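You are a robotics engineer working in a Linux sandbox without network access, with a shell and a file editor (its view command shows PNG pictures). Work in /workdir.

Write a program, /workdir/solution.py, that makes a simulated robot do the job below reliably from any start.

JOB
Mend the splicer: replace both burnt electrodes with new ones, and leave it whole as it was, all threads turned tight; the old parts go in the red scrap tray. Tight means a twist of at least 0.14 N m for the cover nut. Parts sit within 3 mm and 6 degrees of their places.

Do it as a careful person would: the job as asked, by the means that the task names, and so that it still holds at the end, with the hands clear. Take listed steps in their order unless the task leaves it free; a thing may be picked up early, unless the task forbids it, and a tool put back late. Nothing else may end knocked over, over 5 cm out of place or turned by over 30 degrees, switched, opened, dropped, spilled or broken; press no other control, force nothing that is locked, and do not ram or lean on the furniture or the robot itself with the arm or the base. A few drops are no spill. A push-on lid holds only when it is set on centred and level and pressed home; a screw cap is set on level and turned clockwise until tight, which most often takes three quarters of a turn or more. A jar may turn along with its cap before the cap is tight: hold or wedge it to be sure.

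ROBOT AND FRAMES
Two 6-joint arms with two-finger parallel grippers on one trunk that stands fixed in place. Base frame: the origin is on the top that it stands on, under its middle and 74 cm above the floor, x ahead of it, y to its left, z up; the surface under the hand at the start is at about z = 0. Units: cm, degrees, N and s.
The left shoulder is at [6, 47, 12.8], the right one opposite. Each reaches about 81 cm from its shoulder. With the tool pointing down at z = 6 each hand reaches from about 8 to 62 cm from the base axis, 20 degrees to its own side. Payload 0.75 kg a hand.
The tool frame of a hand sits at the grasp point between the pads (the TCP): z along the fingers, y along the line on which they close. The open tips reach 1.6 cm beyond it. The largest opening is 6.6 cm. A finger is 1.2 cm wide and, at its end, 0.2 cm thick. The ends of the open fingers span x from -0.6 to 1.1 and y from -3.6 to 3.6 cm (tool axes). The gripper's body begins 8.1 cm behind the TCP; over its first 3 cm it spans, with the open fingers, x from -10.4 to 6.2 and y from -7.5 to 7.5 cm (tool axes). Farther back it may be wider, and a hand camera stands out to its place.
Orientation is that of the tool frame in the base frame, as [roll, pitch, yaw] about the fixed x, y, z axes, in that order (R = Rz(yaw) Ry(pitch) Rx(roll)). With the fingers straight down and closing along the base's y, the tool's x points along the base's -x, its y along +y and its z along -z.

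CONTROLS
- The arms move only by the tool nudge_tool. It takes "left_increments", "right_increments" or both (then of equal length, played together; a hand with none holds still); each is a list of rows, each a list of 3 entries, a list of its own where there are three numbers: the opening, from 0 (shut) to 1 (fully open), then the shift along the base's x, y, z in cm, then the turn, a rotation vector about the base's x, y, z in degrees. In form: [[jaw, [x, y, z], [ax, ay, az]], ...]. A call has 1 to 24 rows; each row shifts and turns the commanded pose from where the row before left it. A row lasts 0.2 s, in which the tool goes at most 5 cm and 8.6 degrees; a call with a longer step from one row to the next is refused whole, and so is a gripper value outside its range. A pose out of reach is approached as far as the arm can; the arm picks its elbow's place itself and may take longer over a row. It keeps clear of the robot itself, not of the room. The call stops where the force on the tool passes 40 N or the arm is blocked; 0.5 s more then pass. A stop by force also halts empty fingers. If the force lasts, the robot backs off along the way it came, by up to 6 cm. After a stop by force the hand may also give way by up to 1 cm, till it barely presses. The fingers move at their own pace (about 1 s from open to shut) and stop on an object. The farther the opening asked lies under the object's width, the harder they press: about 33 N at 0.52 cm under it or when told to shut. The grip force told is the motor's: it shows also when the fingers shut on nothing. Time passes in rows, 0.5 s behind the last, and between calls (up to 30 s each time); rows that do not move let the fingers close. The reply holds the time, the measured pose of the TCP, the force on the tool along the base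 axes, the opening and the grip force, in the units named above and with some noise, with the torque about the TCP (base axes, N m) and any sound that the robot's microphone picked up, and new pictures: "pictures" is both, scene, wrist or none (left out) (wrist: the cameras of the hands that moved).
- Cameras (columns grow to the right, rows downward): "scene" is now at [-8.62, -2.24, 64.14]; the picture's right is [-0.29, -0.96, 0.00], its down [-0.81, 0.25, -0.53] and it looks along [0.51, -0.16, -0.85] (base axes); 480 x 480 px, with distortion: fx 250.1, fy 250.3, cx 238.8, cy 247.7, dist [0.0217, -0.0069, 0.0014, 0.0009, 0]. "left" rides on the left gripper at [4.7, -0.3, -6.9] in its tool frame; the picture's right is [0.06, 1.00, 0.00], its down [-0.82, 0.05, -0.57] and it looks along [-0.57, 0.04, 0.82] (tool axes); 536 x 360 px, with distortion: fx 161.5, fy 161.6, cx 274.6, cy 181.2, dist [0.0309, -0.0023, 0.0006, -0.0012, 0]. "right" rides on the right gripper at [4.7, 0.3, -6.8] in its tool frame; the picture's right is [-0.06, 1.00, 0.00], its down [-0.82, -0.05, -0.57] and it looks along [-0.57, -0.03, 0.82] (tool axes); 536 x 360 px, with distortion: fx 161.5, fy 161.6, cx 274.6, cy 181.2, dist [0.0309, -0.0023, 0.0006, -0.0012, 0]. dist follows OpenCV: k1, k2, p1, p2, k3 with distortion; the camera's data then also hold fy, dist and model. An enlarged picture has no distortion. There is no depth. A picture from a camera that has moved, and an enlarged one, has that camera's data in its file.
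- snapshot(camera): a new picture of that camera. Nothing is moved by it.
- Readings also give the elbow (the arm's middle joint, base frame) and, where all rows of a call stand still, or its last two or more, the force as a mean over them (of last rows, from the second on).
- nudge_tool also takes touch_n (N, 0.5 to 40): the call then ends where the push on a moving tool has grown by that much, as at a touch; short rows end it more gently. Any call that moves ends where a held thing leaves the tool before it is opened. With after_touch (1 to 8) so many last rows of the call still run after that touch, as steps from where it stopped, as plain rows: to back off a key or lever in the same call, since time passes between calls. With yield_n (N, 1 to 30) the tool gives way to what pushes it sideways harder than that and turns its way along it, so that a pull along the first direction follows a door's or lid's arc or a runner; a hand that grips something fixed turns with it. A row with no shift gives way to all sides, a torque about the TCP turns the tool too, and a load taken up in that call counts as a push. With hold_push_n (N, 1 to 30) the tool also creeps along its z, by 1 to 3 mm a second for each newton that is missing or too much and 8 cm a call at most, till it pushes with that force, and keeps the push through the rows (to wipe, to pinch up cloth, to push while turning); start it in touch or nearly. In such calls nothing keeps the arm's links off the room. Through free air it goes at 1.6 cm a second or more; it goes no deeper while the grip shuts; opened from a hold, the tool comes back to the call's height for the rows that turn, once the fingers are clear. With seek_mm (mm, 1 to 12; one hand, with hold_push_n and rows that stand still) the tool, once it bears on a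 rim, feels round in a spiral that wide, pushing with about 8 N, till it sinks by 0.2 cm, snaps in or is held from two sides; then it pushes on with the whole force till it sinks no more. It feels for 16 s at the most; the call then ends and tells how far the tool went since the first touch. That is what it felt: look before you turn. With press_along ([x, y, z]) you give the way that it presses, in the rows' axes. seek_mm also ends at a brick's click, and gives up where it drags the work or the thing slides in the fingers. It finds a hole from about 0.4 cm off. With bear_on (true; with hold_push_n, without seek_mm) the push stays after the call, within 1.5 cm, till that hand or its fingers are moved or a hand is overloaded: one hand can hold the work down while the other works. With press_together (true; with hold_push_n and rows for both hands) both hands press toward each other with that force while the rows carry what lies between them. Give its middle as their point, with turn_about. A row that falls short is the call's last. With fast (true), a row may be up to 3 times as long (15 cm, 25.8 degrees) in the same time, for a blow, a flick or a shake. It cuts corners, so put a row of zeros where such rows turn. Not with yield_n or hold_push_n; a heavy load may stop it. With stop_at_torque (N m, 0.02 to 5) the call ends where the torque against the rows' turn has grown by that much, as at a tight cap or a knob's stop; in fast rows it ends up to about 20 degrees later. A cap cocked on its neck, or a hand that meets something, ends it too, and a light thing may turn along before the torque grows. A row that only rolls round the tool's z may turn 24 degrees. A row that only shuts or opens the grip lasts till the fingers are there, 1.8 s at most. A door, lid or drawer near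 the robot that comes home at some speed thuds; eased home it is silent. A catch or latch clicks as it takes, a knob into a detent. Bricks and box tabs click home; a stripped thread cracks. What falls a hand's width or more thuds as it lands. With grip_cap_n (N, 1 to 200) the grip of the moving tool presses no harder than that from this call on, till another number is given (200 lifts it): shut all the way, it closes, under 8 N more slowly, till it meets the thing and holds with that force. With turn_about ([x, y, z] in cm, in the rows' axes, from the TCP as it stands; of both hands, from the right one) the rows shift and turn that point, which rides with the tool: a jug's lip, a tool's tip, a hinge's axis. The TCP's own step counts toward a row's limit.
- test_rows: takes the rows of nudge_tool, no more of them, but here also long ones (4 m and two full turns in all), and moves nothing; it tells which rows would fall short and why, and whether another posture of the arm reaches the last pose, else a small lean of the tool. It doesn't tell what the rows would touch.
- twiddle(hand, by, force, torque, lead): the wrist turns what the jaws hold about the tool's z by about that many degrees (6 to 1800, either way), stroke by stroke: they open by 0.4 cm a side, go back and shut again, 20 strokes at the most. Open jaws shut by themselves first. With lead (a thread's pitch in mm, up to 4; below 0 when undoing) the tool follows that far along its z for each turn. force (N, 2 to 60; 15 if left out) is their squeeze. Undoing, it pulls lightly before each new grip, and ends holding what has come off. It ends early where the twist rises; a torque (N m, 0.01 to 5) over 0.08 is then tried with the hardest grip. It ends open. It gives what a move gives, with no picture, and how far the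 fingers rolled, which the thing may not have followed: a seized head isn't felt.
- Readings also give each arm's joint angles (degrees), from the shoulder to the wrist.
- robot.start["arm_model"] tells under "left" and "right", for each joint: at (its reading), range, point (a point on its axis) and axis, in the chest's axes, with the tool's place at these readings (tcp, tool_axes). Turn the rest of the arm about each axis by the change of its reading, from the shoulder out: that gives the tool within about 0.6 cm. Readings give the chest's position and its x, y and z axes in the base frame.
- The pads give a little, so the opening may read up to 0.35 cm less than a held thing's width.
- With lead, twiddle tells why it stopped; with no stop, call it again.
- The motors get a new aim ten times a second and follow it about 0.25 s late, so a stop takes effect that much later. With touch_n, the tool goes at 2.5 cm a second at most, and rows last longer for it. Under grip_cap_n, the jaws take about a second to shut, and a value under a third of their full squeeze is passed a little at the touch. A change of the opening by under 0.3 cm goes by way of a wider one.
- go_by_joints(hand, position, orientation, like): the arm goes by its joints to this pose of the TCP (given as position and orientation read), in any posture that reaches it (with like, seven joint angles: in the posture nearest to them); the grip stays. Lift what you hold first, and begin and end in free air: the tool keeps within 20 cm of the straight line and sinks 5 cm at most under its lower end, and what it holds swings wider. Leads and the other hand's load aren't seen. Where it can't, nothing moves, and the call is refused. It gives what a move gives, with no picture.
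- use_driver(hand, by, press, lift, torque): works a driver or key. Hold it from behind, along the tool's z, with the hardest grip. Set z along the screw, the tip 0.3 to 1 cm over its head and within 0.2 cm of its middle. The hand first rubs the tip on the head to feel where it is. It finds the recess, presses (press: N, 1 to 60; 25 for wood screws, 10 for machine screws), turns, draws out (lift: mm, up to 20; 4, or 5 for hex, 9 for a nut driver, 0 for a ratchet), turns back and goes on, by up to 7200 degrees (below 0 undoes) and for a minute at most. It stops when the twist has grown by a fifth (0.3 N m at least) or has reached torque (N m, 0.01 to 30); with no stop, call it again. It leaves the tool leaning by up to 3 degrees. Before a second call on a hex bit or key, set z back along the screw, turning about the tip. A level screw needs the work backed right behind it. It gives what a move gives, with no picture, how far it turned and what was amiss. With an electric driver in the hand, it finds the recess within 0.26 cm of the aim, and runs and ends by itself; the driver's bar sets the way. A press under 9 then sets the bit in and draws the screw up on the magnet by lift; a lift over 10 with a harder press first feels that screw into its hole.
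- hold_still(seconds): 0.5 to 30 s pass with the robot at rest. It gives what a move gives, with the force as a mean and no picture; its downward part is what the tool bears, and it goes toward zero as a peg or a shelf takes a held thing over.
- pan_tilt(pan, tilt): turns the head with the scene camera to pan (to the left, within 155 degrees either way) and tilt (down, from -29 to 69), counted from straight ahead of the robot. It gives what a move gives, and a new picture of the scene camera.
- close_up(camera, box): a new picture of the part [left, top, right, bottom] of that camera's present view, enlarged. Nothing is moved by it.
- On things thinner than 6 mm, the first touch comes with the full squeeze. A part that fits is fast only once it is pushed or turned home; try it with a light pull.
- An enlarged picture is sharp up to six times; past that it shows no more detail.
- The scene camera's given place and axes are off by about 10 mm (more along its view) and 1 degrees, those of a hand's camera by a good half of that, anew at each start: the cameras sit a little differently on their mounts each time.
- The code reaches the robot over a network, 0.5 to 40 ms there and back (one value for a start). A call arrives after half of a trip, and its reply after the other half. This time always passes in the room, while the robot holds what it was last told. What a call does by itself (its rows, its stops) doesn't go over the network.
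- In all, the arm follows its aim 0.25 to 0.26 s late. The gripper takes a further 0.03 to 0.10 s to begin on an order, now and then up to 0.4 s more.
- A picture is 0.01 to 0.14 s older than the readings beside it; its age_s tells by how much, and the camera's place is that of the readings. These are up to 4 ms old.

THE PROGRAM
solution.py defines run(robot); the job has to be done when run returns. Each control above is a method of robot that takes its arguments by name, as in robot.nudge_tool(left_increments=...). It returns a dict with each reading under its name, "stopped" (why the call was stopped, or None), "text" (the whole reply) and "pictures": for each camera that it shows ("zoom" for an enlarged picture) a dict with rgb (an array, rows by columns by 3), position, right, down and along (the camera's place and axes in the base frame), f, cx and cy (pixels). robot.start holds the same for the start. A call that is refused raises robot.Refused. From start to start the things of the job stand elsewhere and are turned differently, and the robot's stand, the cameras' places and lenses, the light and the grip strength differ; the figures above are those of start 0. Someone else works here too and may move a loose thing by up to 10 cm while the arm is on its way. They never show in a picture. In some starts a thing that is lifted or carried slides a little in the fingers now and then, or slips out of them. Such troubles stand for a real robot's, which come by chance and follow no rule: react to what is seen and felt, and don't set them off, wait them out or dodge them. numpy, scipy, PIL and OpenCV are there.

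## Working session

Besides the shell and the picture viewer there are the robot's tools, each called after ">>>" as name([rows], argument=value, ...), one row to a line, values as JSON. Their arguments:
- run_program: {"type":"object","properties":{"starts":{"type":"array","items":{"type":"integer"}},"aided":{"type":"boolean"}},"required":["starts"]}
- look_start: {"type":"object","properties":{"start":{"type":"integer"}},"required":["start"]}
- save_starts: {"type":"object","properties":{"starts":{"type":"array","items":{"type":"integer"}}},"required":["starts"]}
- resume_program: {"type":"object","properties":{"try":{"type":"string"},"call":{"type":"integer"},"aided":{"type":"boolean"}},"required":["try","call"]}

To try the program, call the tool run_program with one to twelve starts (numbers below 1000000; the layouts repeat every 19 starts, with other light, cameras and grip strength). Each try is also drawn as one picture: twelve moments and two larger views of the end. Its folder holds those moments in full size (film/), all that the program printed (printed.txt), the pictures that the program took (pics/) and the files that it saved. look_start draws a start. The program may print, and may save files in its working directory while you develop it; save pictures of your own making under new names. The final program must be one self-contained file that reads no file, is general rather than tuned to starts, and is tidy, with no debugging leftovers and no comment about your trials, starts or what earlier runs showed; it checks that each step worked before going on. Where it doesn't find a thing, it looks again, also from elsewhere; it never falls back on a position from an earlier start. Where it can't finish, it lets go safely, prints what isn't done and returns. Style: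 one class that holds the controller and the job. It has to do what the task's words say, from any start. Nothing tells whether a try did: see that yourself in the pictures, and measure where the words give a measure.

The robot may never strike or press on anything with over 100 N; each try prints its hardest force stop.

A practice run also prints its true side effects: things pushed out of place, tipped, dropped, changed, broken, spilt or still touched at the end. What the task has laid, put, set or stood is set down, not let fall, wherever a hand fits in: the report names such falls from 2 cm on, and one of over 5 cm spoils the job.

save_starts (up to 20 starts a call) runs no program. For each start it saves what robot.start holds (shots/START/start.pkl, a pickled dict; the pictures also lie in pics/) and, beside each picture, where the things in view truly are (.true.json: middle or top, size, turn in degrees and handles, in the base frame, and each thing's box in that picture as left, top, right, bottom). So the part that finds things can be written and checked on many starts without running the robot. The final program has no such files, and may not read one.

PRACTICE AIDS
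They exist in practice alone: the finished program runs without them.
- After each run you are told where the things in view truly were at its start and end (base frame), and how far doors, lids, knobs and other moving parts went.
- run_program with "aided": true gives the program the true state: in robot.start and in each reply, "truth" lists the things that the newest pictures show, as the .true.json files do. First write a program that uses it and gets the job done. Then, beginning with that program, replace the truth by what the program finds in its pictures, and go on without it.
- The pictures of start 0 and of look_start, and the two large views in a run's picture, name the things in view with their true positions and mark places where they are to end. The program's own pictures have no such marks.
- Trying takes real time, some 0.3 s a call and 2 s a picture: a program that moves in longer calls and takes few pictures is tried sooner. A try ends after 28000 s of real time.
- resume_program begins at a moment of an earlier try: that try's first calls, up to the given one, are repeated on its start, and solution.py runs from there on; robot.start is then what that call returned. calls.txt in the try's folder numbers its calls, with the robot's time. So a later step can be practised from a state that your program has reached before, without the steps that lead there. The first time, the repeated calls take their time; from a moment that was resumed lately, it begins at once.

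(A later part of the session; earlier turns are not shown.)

```bash
cd /workdir && wc -l src/*.py && cat build.sh && cat src/a_vision.py
```

```text
  402 src/a_vision.py
  199 src/b_things.py
  128 src/c_arm.py
  843 src/d_job.py
  110 src/z_dev.py
 1682 total
#!/bin/bash
# build.sh final | build.sh dev [LAST] [RESUME]
cd /workdir; cat src/[a-d]_*.py > solution.py
if [ "$1" = dev ]; then cat src/z_dev.py >> solution.py; printf "LAST = %s\nRESUME = '%s'\n" "${2:-None}" "$3" >> solution.py; fi
python3 -m py_compile solution.py && wc -l solution.py
"""Mends a fusion splicer: takes it apart, swaps its two electrodes and puts it together again.

Every thing is a set of convex solids whose edges are fitted to the pictures. The head camera finds the things,
the hand cameras guide each grip and each fit. Lengths are in cm; poses are 4 x 4 matrices.
"""
from contextlib import suppress
from functools import partial
from itertools import product
from types import SimpleNamespace as NS

import cv2
import numpy as np
from scipy.spatial import ConvexHull
from scipy.spatial.transform import Rotation as Rot


# ---------------------------------------------------------------- poses and solids

def pose(p=(0, 0, 0), R=np.eye(3)):
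    p, R = np.asarray(p, float), np.asarray(R, float)
    T = np.zeros(np.broadcast_shapes(p.shape[:-1], R.shape[:-2]) + (4, 4))
    T[..., :3, :3], T[..., :3, 3], T[..., 3, 3] = R, p, 1
    return T


def turn(vector):
    vector = np.asarray(vector, float)
    return Rot.from_rotvec(vector.reshape(-1, 3)).as_matrix().reshape(vector.shape + (3,))


def about(axis, radians):
    return turn(np.multiply.outer(radians, np.eye(3)[axis]))


def at(x=0.0, y=0.0, z=0.0, yaw=0.0):
    """A level pose; the yaw is in degrees."""
    return pose(np.stack(np.broadcast_arrays(x, y, z), -1), about(2, np.radians(yaw)))


def heading(T):
    return np.degrees(np.arctan2(T[..., 1, 0], T[..., 0, 0]))


def levelled(T, z=None):
    return at(T[0, 3], T[1, 3], T[2, 3] if z is None else z, heading(T))


def angle(A, B):
    """The angle in degrees between two directions."""
    return float(np.degrees(np.arccos(np.clip(np.dot(A, B), -1, 1))))


def inv(T):
    return np.linalg.inv(T)


def apply(T, P):
    return np.asarray(P, float) @ T[:3, :3].T + T[:3, 3]


def gap(A, B):
    """The shift and the turn that lead from pose A to pose B, along the base axes."""
    return np.r_[B[:3, 3] - A[:3, 3], Rot.from_matrix(B[:3, :3] @ A[:3, :3].T).as_rotvec()]


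def apart(A, B):
    return float(np.hypot(*(A[:2, 3] - B[:2, 3])))


def blend(A, B, part):
    d = np.multiply.outer(part, gap(A, B))
    return pose(A[:3, 3] + d[..., :3], turn(d[..., 3:]) @ A[:3, :3])


def moved(T, pivot, delta):
    """T shifted by delta[:3] and turned by delta[3:] about the pivot, all in its own axes."""
    R = turn(delta[3:])
    return T @ pose(delta[:3] + pivot - R @ pivot, R)


def solid(points, colour=(0, 0, 0), weight=1.0, shade=0.55):
    """A convex body: its corners, its face planes, its edges, how much these count in a fit, and the share of its
    colour that upright faces show."""
    points = np.array(points, float)
    hull = ConvexHull(points)
    planes, face = [], []
    for equation in hull.equations:
        same = [k for k, plane in enumerate(planes) if np.abs(plane - equation).max() < 1e-4]
        face.append(same[0] if same else len(planes))
        if not same:
            planes.append(equation)
    edges = {tuple(sorted(np.delete(corners, k))) + tuple(sorted((face[t], face[n])))
             for t, corners in enumerate(hull.simplices) for k, n in enumerate(hull.neighbors[t])
             if face[t] != face[n]}
    return NS(points=points, planes=np.array(planes), edges=np.array(sorted(edges)),
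              colour=np.array(colour, float), weight=weight, shade=shade)


def box(x, y, z, colour=(0, 0, 0), weight=1.0):
    """A box between two bounds along each axis; a single number stands for both its signs."""
    x, y, z = ((-bounds, bounds) if np.isscalar(bounds) else bounds for bounds in (x, y, z))
    return solid([(a, b, c) for a in x for b in y for c in z], colour, weight)


def lathe(x, y, rings, colour=(0, 0, 0), weight=1.0, sides=8, shade=0.55):
    angles = np.arange(sides) * 2 * np.pi / sides
    return solid([(x + r * np.cos(a), y + r * np.sin(a), z) for r, z in rings for a in angles], colour, weight, shade)


def placed(model, T):
    return [NS(**{**vars(s), 'points': apply(T, s.points), 'planes': s.planes @ inv(T)}) for s in model]


def wireframe(model, spacing):
    """Points along all edges of a model."""
    ends = np.vstack([s.points[s.edges[:, :2]] for s in model])
    points = np.vstack([np.linspace(a, b, int(np.linalg.norm(b - a) / spacing) + 2) for a, b in ends])
    return np.unique(points.round(2), axis=0)


def distance(points, solids):
    """For each point a lower bound of its distance from the solids; below zero inside one."""
    nearest = np.full(points.shape[:-1], 99.0, np.float32)
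    flat = points.reshape(-1, 3).T.astype(np.float32)
    for s in solids:
        planes = s.planes.astype(np.float32)
        nearest = np.minimum(nearest, (planes[:, :3] @ flat + planes[:, 3:]).max(0).reshape(nearest.shape))
    return nearest


# ---------------------------------------------------------------- fitting a model to a picture

def features(rgb):
    """Log brightness and two hues that do not depend on the brightness."""
    r, g, b = np.moveaxis(np.asarray(rgb, np.float32), -1, 0)
    total = r + g + b + 45
    return np.stack([np.log(total), 3 * (r - g) / total, 3 * ((r + g) / 2 - b) / total], -1)


def make_view(picture):
    rgb = np.ascontiguousarray(picture['rgb']).astype(np.float32)
    axes = Rot.from_matrix(np.c_[picture['right'], picture['down'], picture['along']]).as_matrix()
    return NS(rgb=rgb, f=float(picture['f']), c=np.array([picture['cx'], picture['cy']], float),
              size=np.array(rgb.shape[1::-1]), T=pose(picture['position'], axes), fingers=[])


def project(view, P):
    """Pixels of points in the camera's frame."""
    return view.c + view.f * P[..., :2] / np.maximum(P[..., 2:], 0.1)


def pixels(view, P):
    """Pixels of points in the base frame."""
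    return project(view, apply(inv(view.T), P))


def rays(view, uv):
    uv = np.asarray(uv, float)
    return np.concatenate([(uv - view.c) / view.f, np.ones(uv.shape[:-1] + (1,))], -1)


def sample(image, uv, border=cv2.BORDER_REPLICATE):
    uv = np.ascontiguousarray(uv, np.float32)
    return cv2.remap(image, uv[..., 0], uv[..., 1], cv2.INTER_LINEAR, borderMode=border)


def cast(scene, directions, backdrop=(0, 0, 0)):
    """Where rays from the camera meet (model, pose) pairs: the depth, the body, its colour, and how it looks there.
    The z axis of each model points up."""
    bodies = [(s, T) for model, T in scene for s in model]
    depth = np.full(len(directions), np.inf)
    index = np.full(len(directions), -1)
    light = np.ones(len(directions))
    for k, (s, T) in enumerate(bodies):
        normals = s.planes[:, :3] @ T[:3, :3].T
        rate = normals @ directions.T
        t = (normals @ T[:3, 3] - s.planes[:, 3])[:, None] / np.where(np.abs(rate) < 1e-9, 1e-9, rate)
        entering = np.where(rate < 0, t, -np.inf)
        near, far = entering.max(0), np.where(rate >= 0, t, np.inf).min(0)
        hit = (near < far) & (near > 0) & (near < depth)
        depth[hit], index[hit] = near[hit], k
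        light[hit] = s.shade + (1 - s.shade) * s.planes[entering[:, hit].argmax(0), 2].clip(0)
    colours = np.array([s.colour for s, _ in bodies] + [backdrop], float)[index]
    return depth, index, colours, features(colours * light[:, None])


def outline(view, model, T, others, backdrop, spacing=5.0):
    """Points on the model's visible edges, with the change of colour expected across each; None if too few."""
    eye = inv(T)[:3, 3]
    ends, owner = [], []
    for k, s in enumerate(model):
        front = s.planes[:, :3] @ eye + s.planes[:, 3] > 0
        a, b = s.edges[:, 2], s.edges[:, 3]
        sharp = (s.planes[a, :3] * s.planes[b, :3]).sum(1) < 0.6
        shown = s.edges[((front[a] != front[b]) | (front[a] & sharp)) & (s.weight > 0), :2]
        ends.append(s.points[shown])
        owner += [k] * len(shown)
    ends = np.vstack(ends)
    seen = apply(T, ends)
    tangent = np.diff(project(view, seen), axis=1)[:, 0]
    length = np.linalg.norm(tangent, axis=1)
    count = np.where(seen[..., 2].min(1) > 0.5, np.clip(np.round(length / spacing), length > 2, 120), 0).astype(int)
    edge = np.repeat(np.arange(len(ends)), count)
    along = (np.arange(len(edge)) - (np.cumsum(count) - count)[edge] + 0.5) / count[edge]
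    P = ends[edge, 0] + along[:, None] * (ends[edge, 1] - ends[edge, 0])
    uv = project(view, apply(T, P))
    inside = ((uv > 4) & (uv < view.size - 5)).all(1)
    P, uv, edge = P[inside], uv[inside], edge[inside]
    normal, owner = tangent[edge, ::-1] * [1, -1] / length[edge, None], np.array(owner, int)[edge]
    probes = uv + np.array([-2.2, -0.6, 0.6, 2.2])[:, None, None] * normal
    depth, index, colours, shaded = (x.reshape(4, len(P), *x.shape[1:]) for x in cast(
        [(model, T)] + others, rays(view, probes).reshape(-1, 3), backdrop))
    change = shaded[2] - shaded[1]
    trust = np.where(np.linalg.norm(change[:, 1:], axis=1) > 0.4, 0.3, 1.0)
    change[:, 0] *= trust
    strength = np.linalg.norm(change, axis=1)
    plain = np.maximum(np.abs(shaded[0] - shaded[1]).max(1), np.abs(shaded[3] - shaded[2]).max(1)) < 0.25
    keep = (depth[1:3] > apply(T, P)[:, 2] - 0.25).all(0) & (index[1:3] == owner).any(0) & plain & (strength > 0.2)
    if keep.sum() < 12:
        return None
    weight = np.array([s.weight for s in model])[owner] * np.where((colours[1] == colours[2]).all(1), 0.35, 1.0)
    direction = change / np.maximum(strength, 1e-6)[:, None]
    direction[:, 0] *= trust
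    return NS(P=P[keep], normal=normal[keep], direction=direction[keep], strength=strength[keep], weight=weight[keep])


def agreement(edges, change):
    """How well measured changes of colour (one row for each edge point) match the expected ones."""
    got = (change * edges.direction[:, None]).sum(-1) / np.minimum(edges.strength, 1.0)[:, None]
    return np.clip(2.2 * got, -0.3, 1.0)


def find_steps(view, edges, uv, reach):
    """Along each edge normal: the places of colour steps and how well each matches."""
    offsets = np.arange(-reach - 3, reach + 3.01, 0.5)
    line = uv[:, None] + offsets[None, :, None] * edges.normal[:, None]
    side = edges.normal[:, None, ::-1] * [1, -1]
    profile = sum(sample(view.rgb, line + k * side) for k in (-1.5, -0.5, 0.5, 1.5)) / 4
    slope = np.linalg.norm(profile[:, 4:] + profile[:, 3:-1] - profile[:, 1:-3] - profile[:, :-4], axis=2)
    left, mid, right = slope[:, 3:-5], slope[:, 4:-4], slope[:, 5:-3]
    feat = features(profile)
    match = agreement(edges, feat[:, 11:-1] - feat[:, 1:-11])
    match = np.where((mid >= left) & (mid > right) & (match > 0.2), match, 0)
    shift = 0.25 * (left - right) / np.minimum(left - 2 * mid + right, -1e-6)
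    return offsets[6:-6] + np.clip(shift, -0.25, 0.25), match


def refine(view, edges, T, prior, pivot, sigma, reach):
    """Robust least squares of the edge points onto the colour steps, under a prior on the pose."""
    uv = project(view, apply(T, edges.P))
    places, match = find_steps(view, edges, uv, reach)
    rows = np.arange(len(uv))
    for width in np.geomspace(max(reach / 2, 1.0), 0.8, 6):
        Q = apply(T, edges.P)
        now = ((project(view, Q) - uv) * edges.normal).sum(1)
        best = (match / (1 + ((places - now[:, None]) / width) ** 2)).argmax(1)
        error = places[rows, best] - now
        w = edges.weight * match[rows, best] / (1 + (error / width) ** 2) ** 2 / (2 * width ** 2)
        pull = np.c_[edges.normal, -(edges.normal * Q[:, :2]).sum(1) / Q[:, 2]] * (view.f / Q[:, 2:]) @ T[:3, :3]
        J = np.c_[pull, np.cross(edges.P - pivot, pull)]
        D = inv(prior) @ T
        off = np.r_[apply(D, pivot) - pivot, Rot.from_matrix(D[:3, :3]).as_rotvec()]
        step = np.linalg.solve((J.T * w) @ J + np.diag(sigma ** -2), (J.T * w) @ error - off / sigma ** 2)
        T = moved(T, pivot, step)
    good = (match[rows, best] > 0) & (np.abs(error) < 1.3)
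    return NS(T=T, edges=edges, good=good, support=float(edges.weight @ good), quality=float(edges.weight @ good / edges.weight.sum()),
              doubt=float(((off / sigma) ** 2).sum()))


def search(view, edges, T, pivot, sigma):
    """A few poses around T at which the edge points meet the expected colours best."""
    rng = np.random.default_rng(0)
    pick = rng.permutation(len(edges.P))[:220]
    few = NS(**{key: value[pick] for key, value in vars(edges).items()})
    per_cm = view.f / apply(T, few.P)[:, 2].mean()
    centres, scale = np.zeros((1, 6)), 1.0
    for _ in range(3):
        blur = float(np.clip(0.25 * scale * per_cm * sigma[:3].max(), 1.2, 5.0))
        feat = features(cv2.GaussianBlur(view.rgb, (0, 0), 0.6 * blur))
        deltas = centres[rng.integers(len(centres), size=1200)] + 1.3 * scale * sigma * rng.normal(size=(1200, 6))
        deltas[:len(centres)] = centres
        P = ((few.P - pivot) @ turn(deltas[:, 3:]).swapaxes(1, 2)).swapaxes(0, 1) + pivot + deltas[:, :3]
        uv = project(view, apply(T, P))
        step = (1 + blur) * few.normal[:, None]
        score = few.weight @ agreement(few, sample(feat, uv + step) - sample(feat, uv - step)) / few.weight.sum()
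        score -= 0.004 * ((deltas / sigma) ** 2).sum(1)
        centres, scale = deltas[np.argsort(-score)[:12]], 0.4 * scale
    return [moved(T, pivot, delta) for delta in centres[[0, 4, 9]]]


def fit(view, model, prior, others, spread, pivot, backdrop):
    """The model's pose near the prior, how many of its edge points the picture confirms, and what share of them.

    The others are solids in the base frame. The spread is that of the prior: across and up (cm), tilt and yaw
    (degrees).
    """
    across, up, tilt, yaw = spread
    sigma = np.r_[across, across, up, np.radians([tilt, tilt, yaw])]
    turned, into_camera = pose(R=prior[:3, :3]), inv(view.T)
    model, pivot = placed(model, turned), apply(turned, pivot)
    start, others = into_camera @ pose(prior[:3, 3]), [(others, into_camera)]
    unseen = NS(T=prior, support=0.0, quality=0.0, doubt=0.0)
    edges = outline(view, model, start, others, backdrop)
    if edges is None:
        return unseen
    starts = [start] + search(view, edges, start, pivot, sigma)
    result = max((refine(view, edges, T, start, pivot, sigma, 6) for T in starts), key=merit)
    for reach in (5, 3):
        edges = outline(view, model, result.T, others, backdrop, 4.0)
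        if edges is None:
            return unseen
        result = refine(view, edges, result.T, start, pivot, sigma, reach)
    result.T = view.T @ result.T @ turned
    result.turned = turned
    return result


def merit(result):
    return result.quality - 0.004 * result.doubt


def evidence(result):
    """The merit of a fit among others that show more or less of a thing."""
    return merit(result) + 0.25 * np.log(result.support)


# ---------------------------------------------------------------- finding things by their colour

def chart(view, image, centre, half, step):
    """A one-channel image of the view, redrawn on a level square round the centre; and its cells' places."""
    ticks = np.arange(-half, half + step / 2, step)
    places = np.stack(np.broadcast_arrays(ticks[:, None], ticks, 0.0), -1) + centre
    return sample(image.astype(np.float32), pixels(view, places), cv2.BORDER_CONSTANT), places


def mat_mask(view):
    _, red, yellow = np.moveaxis(features(cv2.GaussianBlur(view.rgb, (0, 0), 0.7)), -1, 0)
    return (red < -0.3) & (red > -1.15) & (np.abs(yellow) < 0.45)


def likeness(view, colour):
    """For each pixel how like the colour it is: by hue, and for a grey or white also by brightness."""
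    feat, wanted = features(view.rgb), features(colour)
    like = np.exp(-((feat[..., 1:] - wanted[1:]) ** 2).sum(-1) / 0.18)
    return like if np.abs(wanted[1:]).max() > 0.2 else like * view.rgb.min(-1) / 255


def blobs(view, cue, centre, half, known=()):
    """The places round the centre that stand out as patches of the cue's colour and size, the clearest first.
    Known solids that look as they should do not count."""
    step = min(cue.size / 6, 0.5)
    like, places = chart(view, likeness(view, cue.colour), centre, half + cue.size, step)
    if known:
        uv = pixels(view, places)
        depth, _, _, expected = cast([(known, inv(view.T))], rays(view, uv).reshape(-1, 3))
        change = sample(features(view.rgb), uv).reshape(-1, 3) - expected
        change[:, 0] -= np.median(change[np.isfinite(depth), 0]) if np.isfinite(depth).any() else 0
        like *= (np.linalg.norm(change, axis=1).clip(0, 1) * np.isfinite(depth)).reshape(like.shape)
    size = cue.size / step
    score = cv2.GaussianBlur(like, (0, 0), size / 3) - cv2.GaussianBlur(like, (0, 0), size / 1.2)
    peaks = (score == cv2.dilate(score, np.ones((int(size) | 1,) * 2))) & (score > 0.01)
    peaks &= np.linalg.norm(places - centre, axis=-1) < half
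    return places[peaks][np.argsort(-score[peaks])]


def hull_of(mask):
    corners = cv2.convexHull(cv2.findNonZero(cv2.erode(np.uint8(mask), np.ones((3, 3)))))
    return cv2.fillConvexPoly(np.zeros(mask.shape, np.uint8), corners, 1) > 0


def paper_mask(view, table):
    """For each pixel 1 on white paper and -1 on the mat; a grey counts for paper only within the table's outline."""
    mat = mat_mask(view)
    light = view.rgb @ [1.6, 0.4, -1.0] / np.median(view.rgb[mat][:, 1])
    inside = cv2.fillConvexPoly(np.zeros(mat.shape, np.uint8), cv2.convexHull(np.int32(pixels(view, table))), 1)
    grey = np.where(inside, 0.3, -0.4) * np.interp(light, [0.5, 0.7], [0, 1])
    return np.where(mat, -1, grey + (1 - grey) * np.interp(light, [1.0, 1.3], [0, 1]))


def silhouette_fit(view, model, weights, places):
    """The level pose near one of the places at which the model's silhouette covers most of the weights."""
    small = cv2.resize(weights.astype(np.float32), None, fx=0.5, fy=0.5, interpolation=cv2.INTER_AREA)

    def covered(x):
        mask = np.zeros(small.shape, np.uint8)
        for s in model:
            uv = pixels(view, apply(at(x[0], x[1], 0, x[2]), s.points)) / 2
            cv2.fillConvexPoly(mask, cv2.convexHull(np.int32(8 * np.clip(uv, -2000, 2000))), 1, shift=3)
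        return float(small[mask > 0].sum())

    def climb(x):
        score = covered(x)
        for size in (4, 2, 1, 0.5):
            for step in np.tile(np.vstack([np.eye(3), -np.eye(3)]) * [size, size, 3 * size], (3, 1)):
                while (better := covered(x + step)) > score:
                    x, score = x + step, better
        return score, tuple(x)

    rough = sorted((np.r_[place[:2], yaw] for place in places for yaw in range(0, 360, 30)), key=covered)
    _, (x, y, yaw) = max(climb(x) for x in rough[-12:])
    return at(x, y, 0, yaw)
```

```bash
cd /workdir && cat src/b_things.py && cat src/c_arm.py
```

```text
# ---------------------------------------------------------------- the things

MAT, GREY, DARK, PLATE, BLACK = (65, 160, 115), (160, 163, 165), (62, 62, 64), (88, 88, 88), (30, 32, 30)
BLUE, BRASS, GREEN, ORANGE, RED = (55, 90, 210), (235, 190, 50), (20, 160, 50), (235, 140, 55), (200, 45, 45)
WHITE, CREAM, STEEL, BROWN, SOOT = (245, 245, 240), (190, 190, 180), (185, 185, 185), (170, 105, 70), (50, 35, 30)
DECK_HEIGHT = 10.0
THREAD_PITCH, THREAD_LENGTH = 0.1, 0.5
DOWN = np.diag([-1.0, 1.0, -1.0])
TIPS = np.array([0.3, 0.0, 1.6])
LEANS = (-42, 35)
NUT_SIDE = 0.3


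def tips(x, y, z, yaw, lean=0.0):
    """The tool's pose with the middle between its finger tips at this place; it leans about its closing line."""
    return at(x, y, z, yaw) @ pose(R=about(1, np.radians(lean)) @ DOWN) @ pose(-TIPS)


def fingers(width):
    """Both fingers in the tool's frame, each as its end and its root."""
    end = np.array([(0.8, 0, 1.6), (0.8, 0.153, 1.6), (-0.2, 0, 1.6), (-0.2, 0.153, 1.6)])
    root = np.array([(1.75, 0.508, -3.4), (1.75, 2.43, -3.4), (-2.03, 0.508, -3.4), (-2.03, 2.43, -3.4)])
    cut = end + 0.4 * (root - end)
    return [solid((corners + [0, width / 2, 0]) * [1, side, 1], BLACK, weight)
            for side in (-1, 1) for corners, weight in ((np.r_[end, cut], 1), (np.r_[cut, root], 0))]


def thing(name, model, colour, size, patch, turns, bulk=None, **more):
    """A thing whose pose T is given in the frame of what it is on (None for the table).

    It is found by a patch of this colour and size, and looks the same when turned by turns degrees. The hand keeps
    clear of its bulk. Its rests are the ways in which it can lie, the upright one first.
    """
    corners = np.vstack([s.points for s in model])
    bulk = bulk or [solid(corners)]
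    return NS(**{'rests': [np.eye(3)], 'seat': None, **more}, name=name, model=model, bulk=bulk, corners=corners,
              radius=max(np.hypot(*s.points[:, :2].T).max() for s in bulk), turns=turns, T=None, on=None,
              cue=NS(colour=colour, size=size, patch=np.array(patch, float)))


def where(item):
    """The pose of a thing or a hand in the base frame; the table's frame is the base frame."""
    return np.eye(4) if item is None else where(item.on) @ item.T


def make_splicer():
    """The body, with its origin in the middle of the deck, the guide pins at -x and the studs at +x."""
    model = [box(7, 7, (-DECK_HEIGHT, 0), GREY, 0), box(4.9, 4.5, (0, 0.02), PLATE)]
    for s in (-1, 1):
        model += [box((s * 2.27, s * 4.6), 0.9, (0, 0.8), BLUE), box((s * 0.4, s * 1.7), 0.42, (0, 0.55), WHITE),
                  box((s * 5.25, s * 5.6), 5.2, (0, 0.47), DARK), box(5.6, (s * 4.85, s * 5.2), (0, 0.47), DARK),
                  lathe(1.8, s * 2.7, [(0.3, 0), (0.3, 2.0), (0.2, 2.22)], STEEL, 0),
                  lathe(-1.8, s * 2.7, [(0.25, 0), (0.25, 2.4), (0.15, 2.6)], STEEL, 0)]
        for a in (-1, 1):
            model += [box((a * 0.7, a * 0.9), (s * 1.6, s * 3.8), (0, 0.3), BRASS),
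                      box(0.9, (s * 2.7 + a * 0.9, s * 2.7 + a * 1.1), (0, 0.3), BRASS),
                      lathe(s * 6.6, a * 6.6, [(0.85, -DECK_HEIGHT), (0.85, -0.6)], ORANGE, 0)]
    bulk = [box(7.5, 7.5, (-DECK_HEIGHT, 0.8)), box(2.1, 3, (0, 2.6))]
    return thing('splicer', model, BLUE, 11.0, (0, 0, 0.8), 180, bulk)


def make_tray():
    rim = [(a * x, b * y) for a in (-1, 1) for b in (-1, 1) for x, y in ((6, 3.6), (5.74, 4.24), (5.1, 4.5))]
    model = [solid([(x, y, z) for x, y in rim for z in (0, 2.2)], RED)]
    return thing('scrap tray', model, RED, 10.0, (0, 0, 1.5), 180, [box(6, 4.5, (0, 2.6))], floor=0.4)


def make_holder():
    return thing('electrode holder', [box(4, 3.6, (0, 0.6), CREAM)], WHITE, 7.5, (0, 0, 0.6), 180, floor=0.6)


def make_leaflet():
    """A leaning board on two props and a foot."""
    board = [(x, y + thick, z) for x in (-21, 21) for y, z in ((-9.65, 0), (3.6, 26.5)) for thick in (0, 0.3)]
    props = [(x, y, z) for x in (-12.7, 12.7) for y, z in ((-9.3, 0), (9.0, 0), (2.5, 23.0))]
    model = [solid(board, WHITE), solid(props, WHITE), box(21, 9.65, (0, 0.3), WHITE)]
    return thing('leaflet', model, WHITE, 30.0, (0, 0, 13), 360, model)


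def make_mast():
    """The mast of the robot's head, with its foot plate."""
    foot = lathe(0, 0, [(3.6, 0), (3.6, 0.01)]).points
    return [solid(np.vstack([foot, foot + [-24, 0, 55]])), lathe(0, 0, [(5.8, 0), (5.8, 2.5)])]


def grasp(T, width, opening, held=None, cost=0.0):
    """The tool's pose in a part's frame: T as the fingers come with this opening, and held once they have shut on
    this width. Only a makeshift costs anything."""
    return NS(T=T, held=T if held is None else held, width=width, opening=opening, cost=cost)


def part(name, model, colour, size, patch, turns, seat, entry, grasps, holds, tipped, squeeze=200, bulk=None):
    """A part of the splicer. Its seat is given in the splicer's frame; it meets its guides when it is entry above
    that. Holds are the places where the fingers can take it however it lies, each as a point, the axis along which
    they close and the width. Tipped lists the axes and angles by which it may have fallen over."""
    return thing(name, model, colour, size, patch, turns, bulk, seat=seat, entry=entry, grasps=grasps, holds=holds,
                 rests=[np.eye(3)] + [about(axis, np.radians(by)) for axis, by in tipped], squeeze=squeeze)


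def make_hood():
    model = [box(5.2, 4.8, (0, 4.5), (85, 85, 85), 0.5), box(2.52, 0.7, (4.5, 5.75), ORANGE)]
    return part('wind hood', model, ORANGE, 2.6, (0, 0, 5.75), 180, at(), 0.6,
                [grasp(tips(0, 0, 4.68, yaw), 1.4, 3.4) for yaw in (0, 180)], [((0, 0, 5.0), 1, 1.4)], [], bulk=model)


def make_bridge():
    model = [box((-2.5, -1.1), 3.6, (0, 0.95), GREEN), box((-1.1, 0.58), 0.7, (0.2, 0.95), GREEN)]
    return part('mirror bridge', model, GREEN, 3.0, (-1.4, 0, 0.95), 360, at(z=1.7), 0.9,
                [grasp(tips(-0.96, 0, 0.18, yaw), 3.08, 4.2) for yaw in (90, -90)],
                [((-0.96, 0, 0.45), 0, 3.08), ((-0.3, 0, 0.55), 1, 1.4), ((-1.1, 0, 0.47), 2, 0.95)],
                [(1, 180), (1, -90)])


def make_nut(name, side):
    """A knurled head on a neck. It mirrors the room, so that it is bright only where it faces up."""
    model = [lathe(0, 0, rings, (level,) * 3, weight, 16, 0.3) for rings, level, weight in (
        ([(1.06, 1.78), (1.06, 1.8)], 200, 1.0), ([(1.06, 0.8), (1.06, 1.78)], 199, NUT_SIDE),
        ([(0.75, 0), (0.75, 0.8)], 230, NUT_SIDE))]
    grasps = [grasp(at(yaw=yaw) @ tips(-TIPS[0], 0, 0.72, 0), 2.13, 3.3) for yaw in range(0, 360, 90)]
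    return part(name, model, WHITE, 2.0, (0, 0, 1.8), 0, at(1.8, side * 2.7, 1.7), 0.55, grasps,
                [((0, 0, 1.2), 1, 2.13), ((0, 0, 0.9), 2, 1.8)], [(1, 180), (1, 90), (1, -67), (1, -90)],
                bulk=[lathe(0, 0, [(1.15, 0), (1.15, 1.8)])])


def make_cover(name, side):
    model = [box((s * 0.97, s * 2.68), 1.1, (0, 1.7), BRASS) for s in (-1, 1)] + [box(0.97, 1.1, (1.3, 1.7), BRASS)]
    holds = [((0, 0, 0.85), 0, 5.31)] + [((x, 0, 0.85), *across) for x in (-1.8, 1.8) for across in ((1, 2.2), (2, 1.7))]
    return part(name, model, BRASS, 3.2, (0, 0, 1.7), 180, at(0, side * 2.7, 0, 90 - 90 * side), 2.6,
                [grasp(tips(0, 0, 0.4, yaw), 5.31, 6.6) for yaw in (90, -90)], holds, [(0, 90), (0, 180), (0, -90)])


def make_electrode(name, side, block, needle):
    """A block with a needle toward its -y. In the splicer the fingers can only take it lengthwise, above the needle."""
    point = [(r * np.cos(a), y, 0.62 + r * np.sin(a))
             for a in np.arange(6) * np.pi / 3 for r, y in ((0.09, -0.8), (0.09, -2.05), (0.04, -2.4))]
    model = [box(0.6, 0.8, (0, 1.2), block), solid(point, needle)]
    return part(name, model, block, 1.5, (0, 0, 1.2), 360, at(0, side * 2.7, 0, 90 - 90 * side), 0.6,
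                [grasp(tips(0, 0, 0.85, yaw), 1.6, 2.3) for yaw in (0, 180)],
                [((0, 0, 0.6), axis, width) for axis, width in enumerate((1.2, 1.6, 1.2))], [(0, -90)], 20, model)


def standing(item, R):
    """The pose in which a thing, turned by R, stands on the ground at the origin."""
    return pose((0, 0, -(item.corners @ R[2]).min()), R)


def steadied(item, T):
    """A pose with its slight tilt taken out, if it is that near to one of the thing's rests."""
    up = min((rest[2] for rest in item.rests), key=lambda up: angle(up, T[2, :3]))
    if angle(up, T[2, :3]) > 5:
        return T
    return pose(T[:3, 3], turn(np.cross(T[:3, :3] @ up, [0, 0, 1])) @ T[:3, :3])


def upright(T):
    return angle(T[:3, 2], (0, 0, 1)) < 6


def stances(item, held):
    """The poses in which a hand that holds a part so can set it down, each with a cost that grows with how far from
    upright the part comes to rest, and with how far it must tip to get there."""
    for rest in item.rests:
        across, closing, along = (rest @ held[:3, :3])[2]
        lean = np.degrees(np.arctan2(across, -along))
        excess = lean - np.clip(lean, *LEANS)
        if abs(closing) < 0.4 and abs(excess) < 25:
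            R = rest @ turn(-np.radians(excess) * held[:3, 1])
            yield angle(rest[2], (0, 0, 1)) / 4 + abs(excess) / 8, standing(item, R)


def makeshifts(item, around):
    """Grasps for a part that lies askew, or where the hand has no room for a usual one; they keep the fingers clear
    of the part itself, of the solids around it and of the ground."""
    T, found = where(item), []
    own, ground = placed(item.model, T), apply(T, item.corners)[:, 2].min() if not around else 0.0
    points = wireframe(own + around, 0.3)
    points = points[np.linalg.norm(points - T[:3, 3], axis=1) < item.radius + 5]
    for middle, axis, width in item.holds:
        if abs(T[2, axis]) > 0.5:
            continue
        down = T[2, axis] * T[:3, axis] - [0, 0, 1]
        down /= np.linalg.norm(down)
        for askew, clear in product((0, -15, 15, -30, 30) if item.radius < 2.5 else (0,), (0.8, 1.5)):
            opening = min(width + clear + abs(askew) / 30, FULL_OPENING)
            jaws = fingers(opening) + fingers(width + 0.5)
            jaw_points = wireframe(jaws, 0.5)
            for closing, lean, depth in product((T[:3, axis], -T[:3, axis]), (LEANS[0], -24, -12, 0, 12, 24, LEANS[1]),
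                                                (0.3, 0.0, -0.3)):
                R = np.c_[np.cross(closing, down), closing, down] @ about(1, np.radians(lean))
                held, come = (pose(apply(T, middle) + depth * down, turn(np.radians(by) * down) @ R) @ pose(-TIPS)
                              for by in (0, askew))
                ends = apply(come, jaw_points)
                room = min(distance(apply(inv(come), points), jaws[:4] if askew else jaws).min(),
                           distance(np.vstack([ends, apply(come, HAND)]), around).min(), ends[:, 2].min() - ground)
                if room > 0.08:
                    cost = 1 + abs(askew) / 8 + abs(lean) / 12 + 3 * (0.3 - depth) + 15 * max(0.4 - room, 0)
                    found.append(grasp(inv(T) @ come, width, opening, inv(T) @ held, cost))
    return found

# ---------------------------------------------------------------- the arms

JOINTS = [0, 1, 3, 4, 5, 6]
UPPER_ARM, BEND, FOREARM, WRIST = 30.596, np.radians(11.23), 30.0, 19.98
LIMITS = np.radians([(-170, -100, 25, -170, 10, -171), (170, 68, 175, 170, 123, 171)])
FULL_OPENING = 6.6
HAND = wireframe([box(3.5, 7.5, (-11.1, -8.1)), box((-10.4, -3.5), 2.3, (-13.5, -8.1)),
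                  box((3.5, 6.4), 2.3, (-11, -6.3)), box(2.3, 5.5, (-8.1, -5.5))], 3.0)


def make_arm(name, side, start):
    """An arm. Its joint angles q are counted alike for both arms: waist, shoulder, elbow, forearm, pitch, roll."""
    axes = np.transpose([(0.06 * side, 0.998, 0), (-0.817, 0.049 * side, -0.575), (-0.574, 0.035 * side, 0.818)])
    shoulder = np.add(start['arm_model'][name]['point'][1], start['chest position'])
    return NS(name=name, on=None, shoulder=shoulder, signs=np.array([-side, 1, 1, -side, 1, -side]),
              home=pose((shoulder[0] + 28, shoulder[1], 33), DOWN), lean=np.zeros(3), jaw=1.0,
              eye=pose((4.7, -0.3 * side, -6.8), Rot.from_matrix(axes).as_matrix()),
              lens=make_view(start['pictures'][name]))


def forward(arm, q):
    """The tool's pose as it is read, the elbow and the wrist."""
    waist, shoulder, elbow, twist, pitch, roll = np.moveaxis(q, -1, 0)
    first = arm.shoulder + UPPER_ARM * (about(2, waist) @ about(1, shoulder + BEND))[..., 2]
    forearm = about(2, waist) @ about(1, shoulder + elbow)
    second = first + FOREARM * forearm[..., 2]
    R = forearm @ about(2, twist) @ about(1, pitch) @ about(2, roll)
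    return pose(second + WRIST * R[..., 2], R), first, second


def inverse(arm, T):
    """The joint angles at which the tool's pose is read as T; they break the limits where T is out of reach."""
    x, y, z = np.moveaxis(T[..., :3, 3] - WRIST * T[..., :3, 2] - arm.shoulder, -1, 0)
    waist, out = np.arctan2(y, x), np.hypot(x, y)
    fold = np.arccos(np.clip((out ** 2 + z ** 2 - UPPER_ARM ** 2 - FOREARM ** 2) / (2 * UPPER_ARM * FOREARM), -1, 1))
    upper = np.arctan2(out, z) - np.arctan2(FOREARM * np.sin(fold), UPPER_ARM + FOREARM * np.cos(fold))
    M = (about(2, waist) @ about(1, upper + fold)).swapaxes(-1, -2) @ T[..., :3, :3]
    return np.stack([waist, upper - BEND, fold + BEND, np.arctan2(M[..., 1, 2], M[..., 0, 2]),
                     np.arccos(np.clip(M[..., 2, 2], -1, 1)), np.arctan2(M[..., 2, 1], -M[..., 2, 0])], -1)


def reachable(q):
    return ((q > LIMITS[0]) & (q < LIMITS[1])).all(-1)


def polar(arm, p):
    """How far from the shoulder's axis a point lies, and in which direction."""
    x, y, _ = np.moveaxis(p - arm.shoulder, -1, 0)
    return np.hypot(x, y), np.arctan2(y, x)


def leaned(arm, T, sign=1):
    """The tool's true pose from the one that is read (sign 1), or the other way (sign -1)."""
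    _, bearing = polar(arm, T[..., :3, 3])
    return pose(T[..., :3, 3], turn(sign * about(2, bearing) @ arm.lean) @ T[..., :3, :3])


def solve(arm, T):
    return inverse(arm, leaned(arm, T, -1))


def backed(T, height):
    """The tool's pose drawn back along its fingers."""
    return T @ pose((0, 0, -height))


def dead_band(arm, q):
    """The middle and half the width of the range in which each joint's aim may lie without moving the joint."""
    reach, _ = polar(arm, forward(arm, q)[0][:3, 3])
    return (np.radians([0, -0.021 * reach, -0.5, 0, 0, 0]),
            np.radians([0.12, 0.1 + 0.015 * reach, 0.47, 0.18, 0.3, 0.13]))


def joint_path(corners):
    """Joint angles in small steps along straight lines through the corners."""
    steps = np.radians([3, 3, 4, 6, 6, 7])
    return np.vstack([corners[0]] + [np.linspace(a, b, int(np.abs((b - a) / steps).max()) + 2)[1:]
                                     for a, b in zip(corners, corners[1:])])


def raised(arm, q, height, most):
    """Corners of a path from q up to the height, with the tool upright, and from there in to a reach of most."""
    p = forward(arm, q)[0][:3, 3]
    reach, bearing = polar(arm, p)
    reach = np.clip(reach, 21, [99, most])
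    upright = at(arm.shoulder[0] + reach * np.cos(bearing), arm.shoulder[1] + reach * np.sin(bearing),
                 max(p[2], height), np.degrees(bearing - q[5])) @ pose(R=DOWN)
    corners = solve(arm, upright)
    corners[:, 5] = q[5]
    return list(corners[reachable(corners)])


def strain(arm, T):
    """How awkward tool poses are: far out, close to the arm's own foot, or with the wrist wound up."""
    q = solve(arm, np.stack([T, backed(T, HOVER)]))
    reach, _ = polar(arm, T[..., :3, 3])
    body, _ = polar(arm, backed(T, 8.1)[..., :3, 3])
    cost = ((reach - 32).clip(0) / 13) ** 4 + ((20 - body).clip(0) / 2) ** 2 + (q[0, ..., 5] / np.radians(160)) ** 4
    return np.where(reachable(q).all(0) & (body > 15), cost, np.inf)


def clearance(arm, q, width, load, solids):
    """For each row of joint angles the room left between the solids and the arm with its load (points in the
    tool's frame); below zero where they come too close, or the hand to the table."""
    T, elbow, wrist = forward(arm, q)
    T = leaned(arm, T)
    ends = np.vstack([wireframe(fingers(width), 1.5), load])
    tool = np.vstack([ends, HAND]) @ T[:, :3, :3].swapaxes(1, 2) + T[:, None, :3, 3]
    links = np.concatenate([np.linspace(a, b, 8, axis=1) for a, b in (
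        (np.broadcast_to(arm.shoulder, elbow.shape), elbow), (elbow, wrist), (wrist, backed(T, 13)[:, :3, 3]))], 1)
    margins = np.repeat([0.2, 0.6, 2.8], [len(ends), len(HAND), links.shape[1]])
    room = (distance(np.concatenate([tool, links], 1), solids) - margins).min(1)
    return np.where(tool[:, len(ends):, 2].min(1) > 1.5, room, -9.0)


def as_rows(arm, aims, longest=(4.8, 8.4, 23.0)):
    """The rows of nudge_tool that lead from the arm's present aim through these; longest holds a row's most for
    a shift, a turn and a mere roll."""
    poses, rows = forward(arm, np.vstack([arm.aim, aims]))[0], []
    for A, B in zip(poses, poses[1:]):
        d = gap(A, B)
        shift, turned = np.linalg.norm(d[:3]), np.degrees(np.linalg.norm(d[3:]))
        rolling = shift < 1e-3 and np.linalg.norm(np.cross(d[3:], B[:3, 2])) < 1e-4
        n = int(max(shift / longest[0], turned / longest[2 if rolling else 1])) + 1
        rows += [[float(arm.jaw), (d[:3] / n).tolist(), np.degrees(d[3:] / n).tolist()]] * n
    return rows
```

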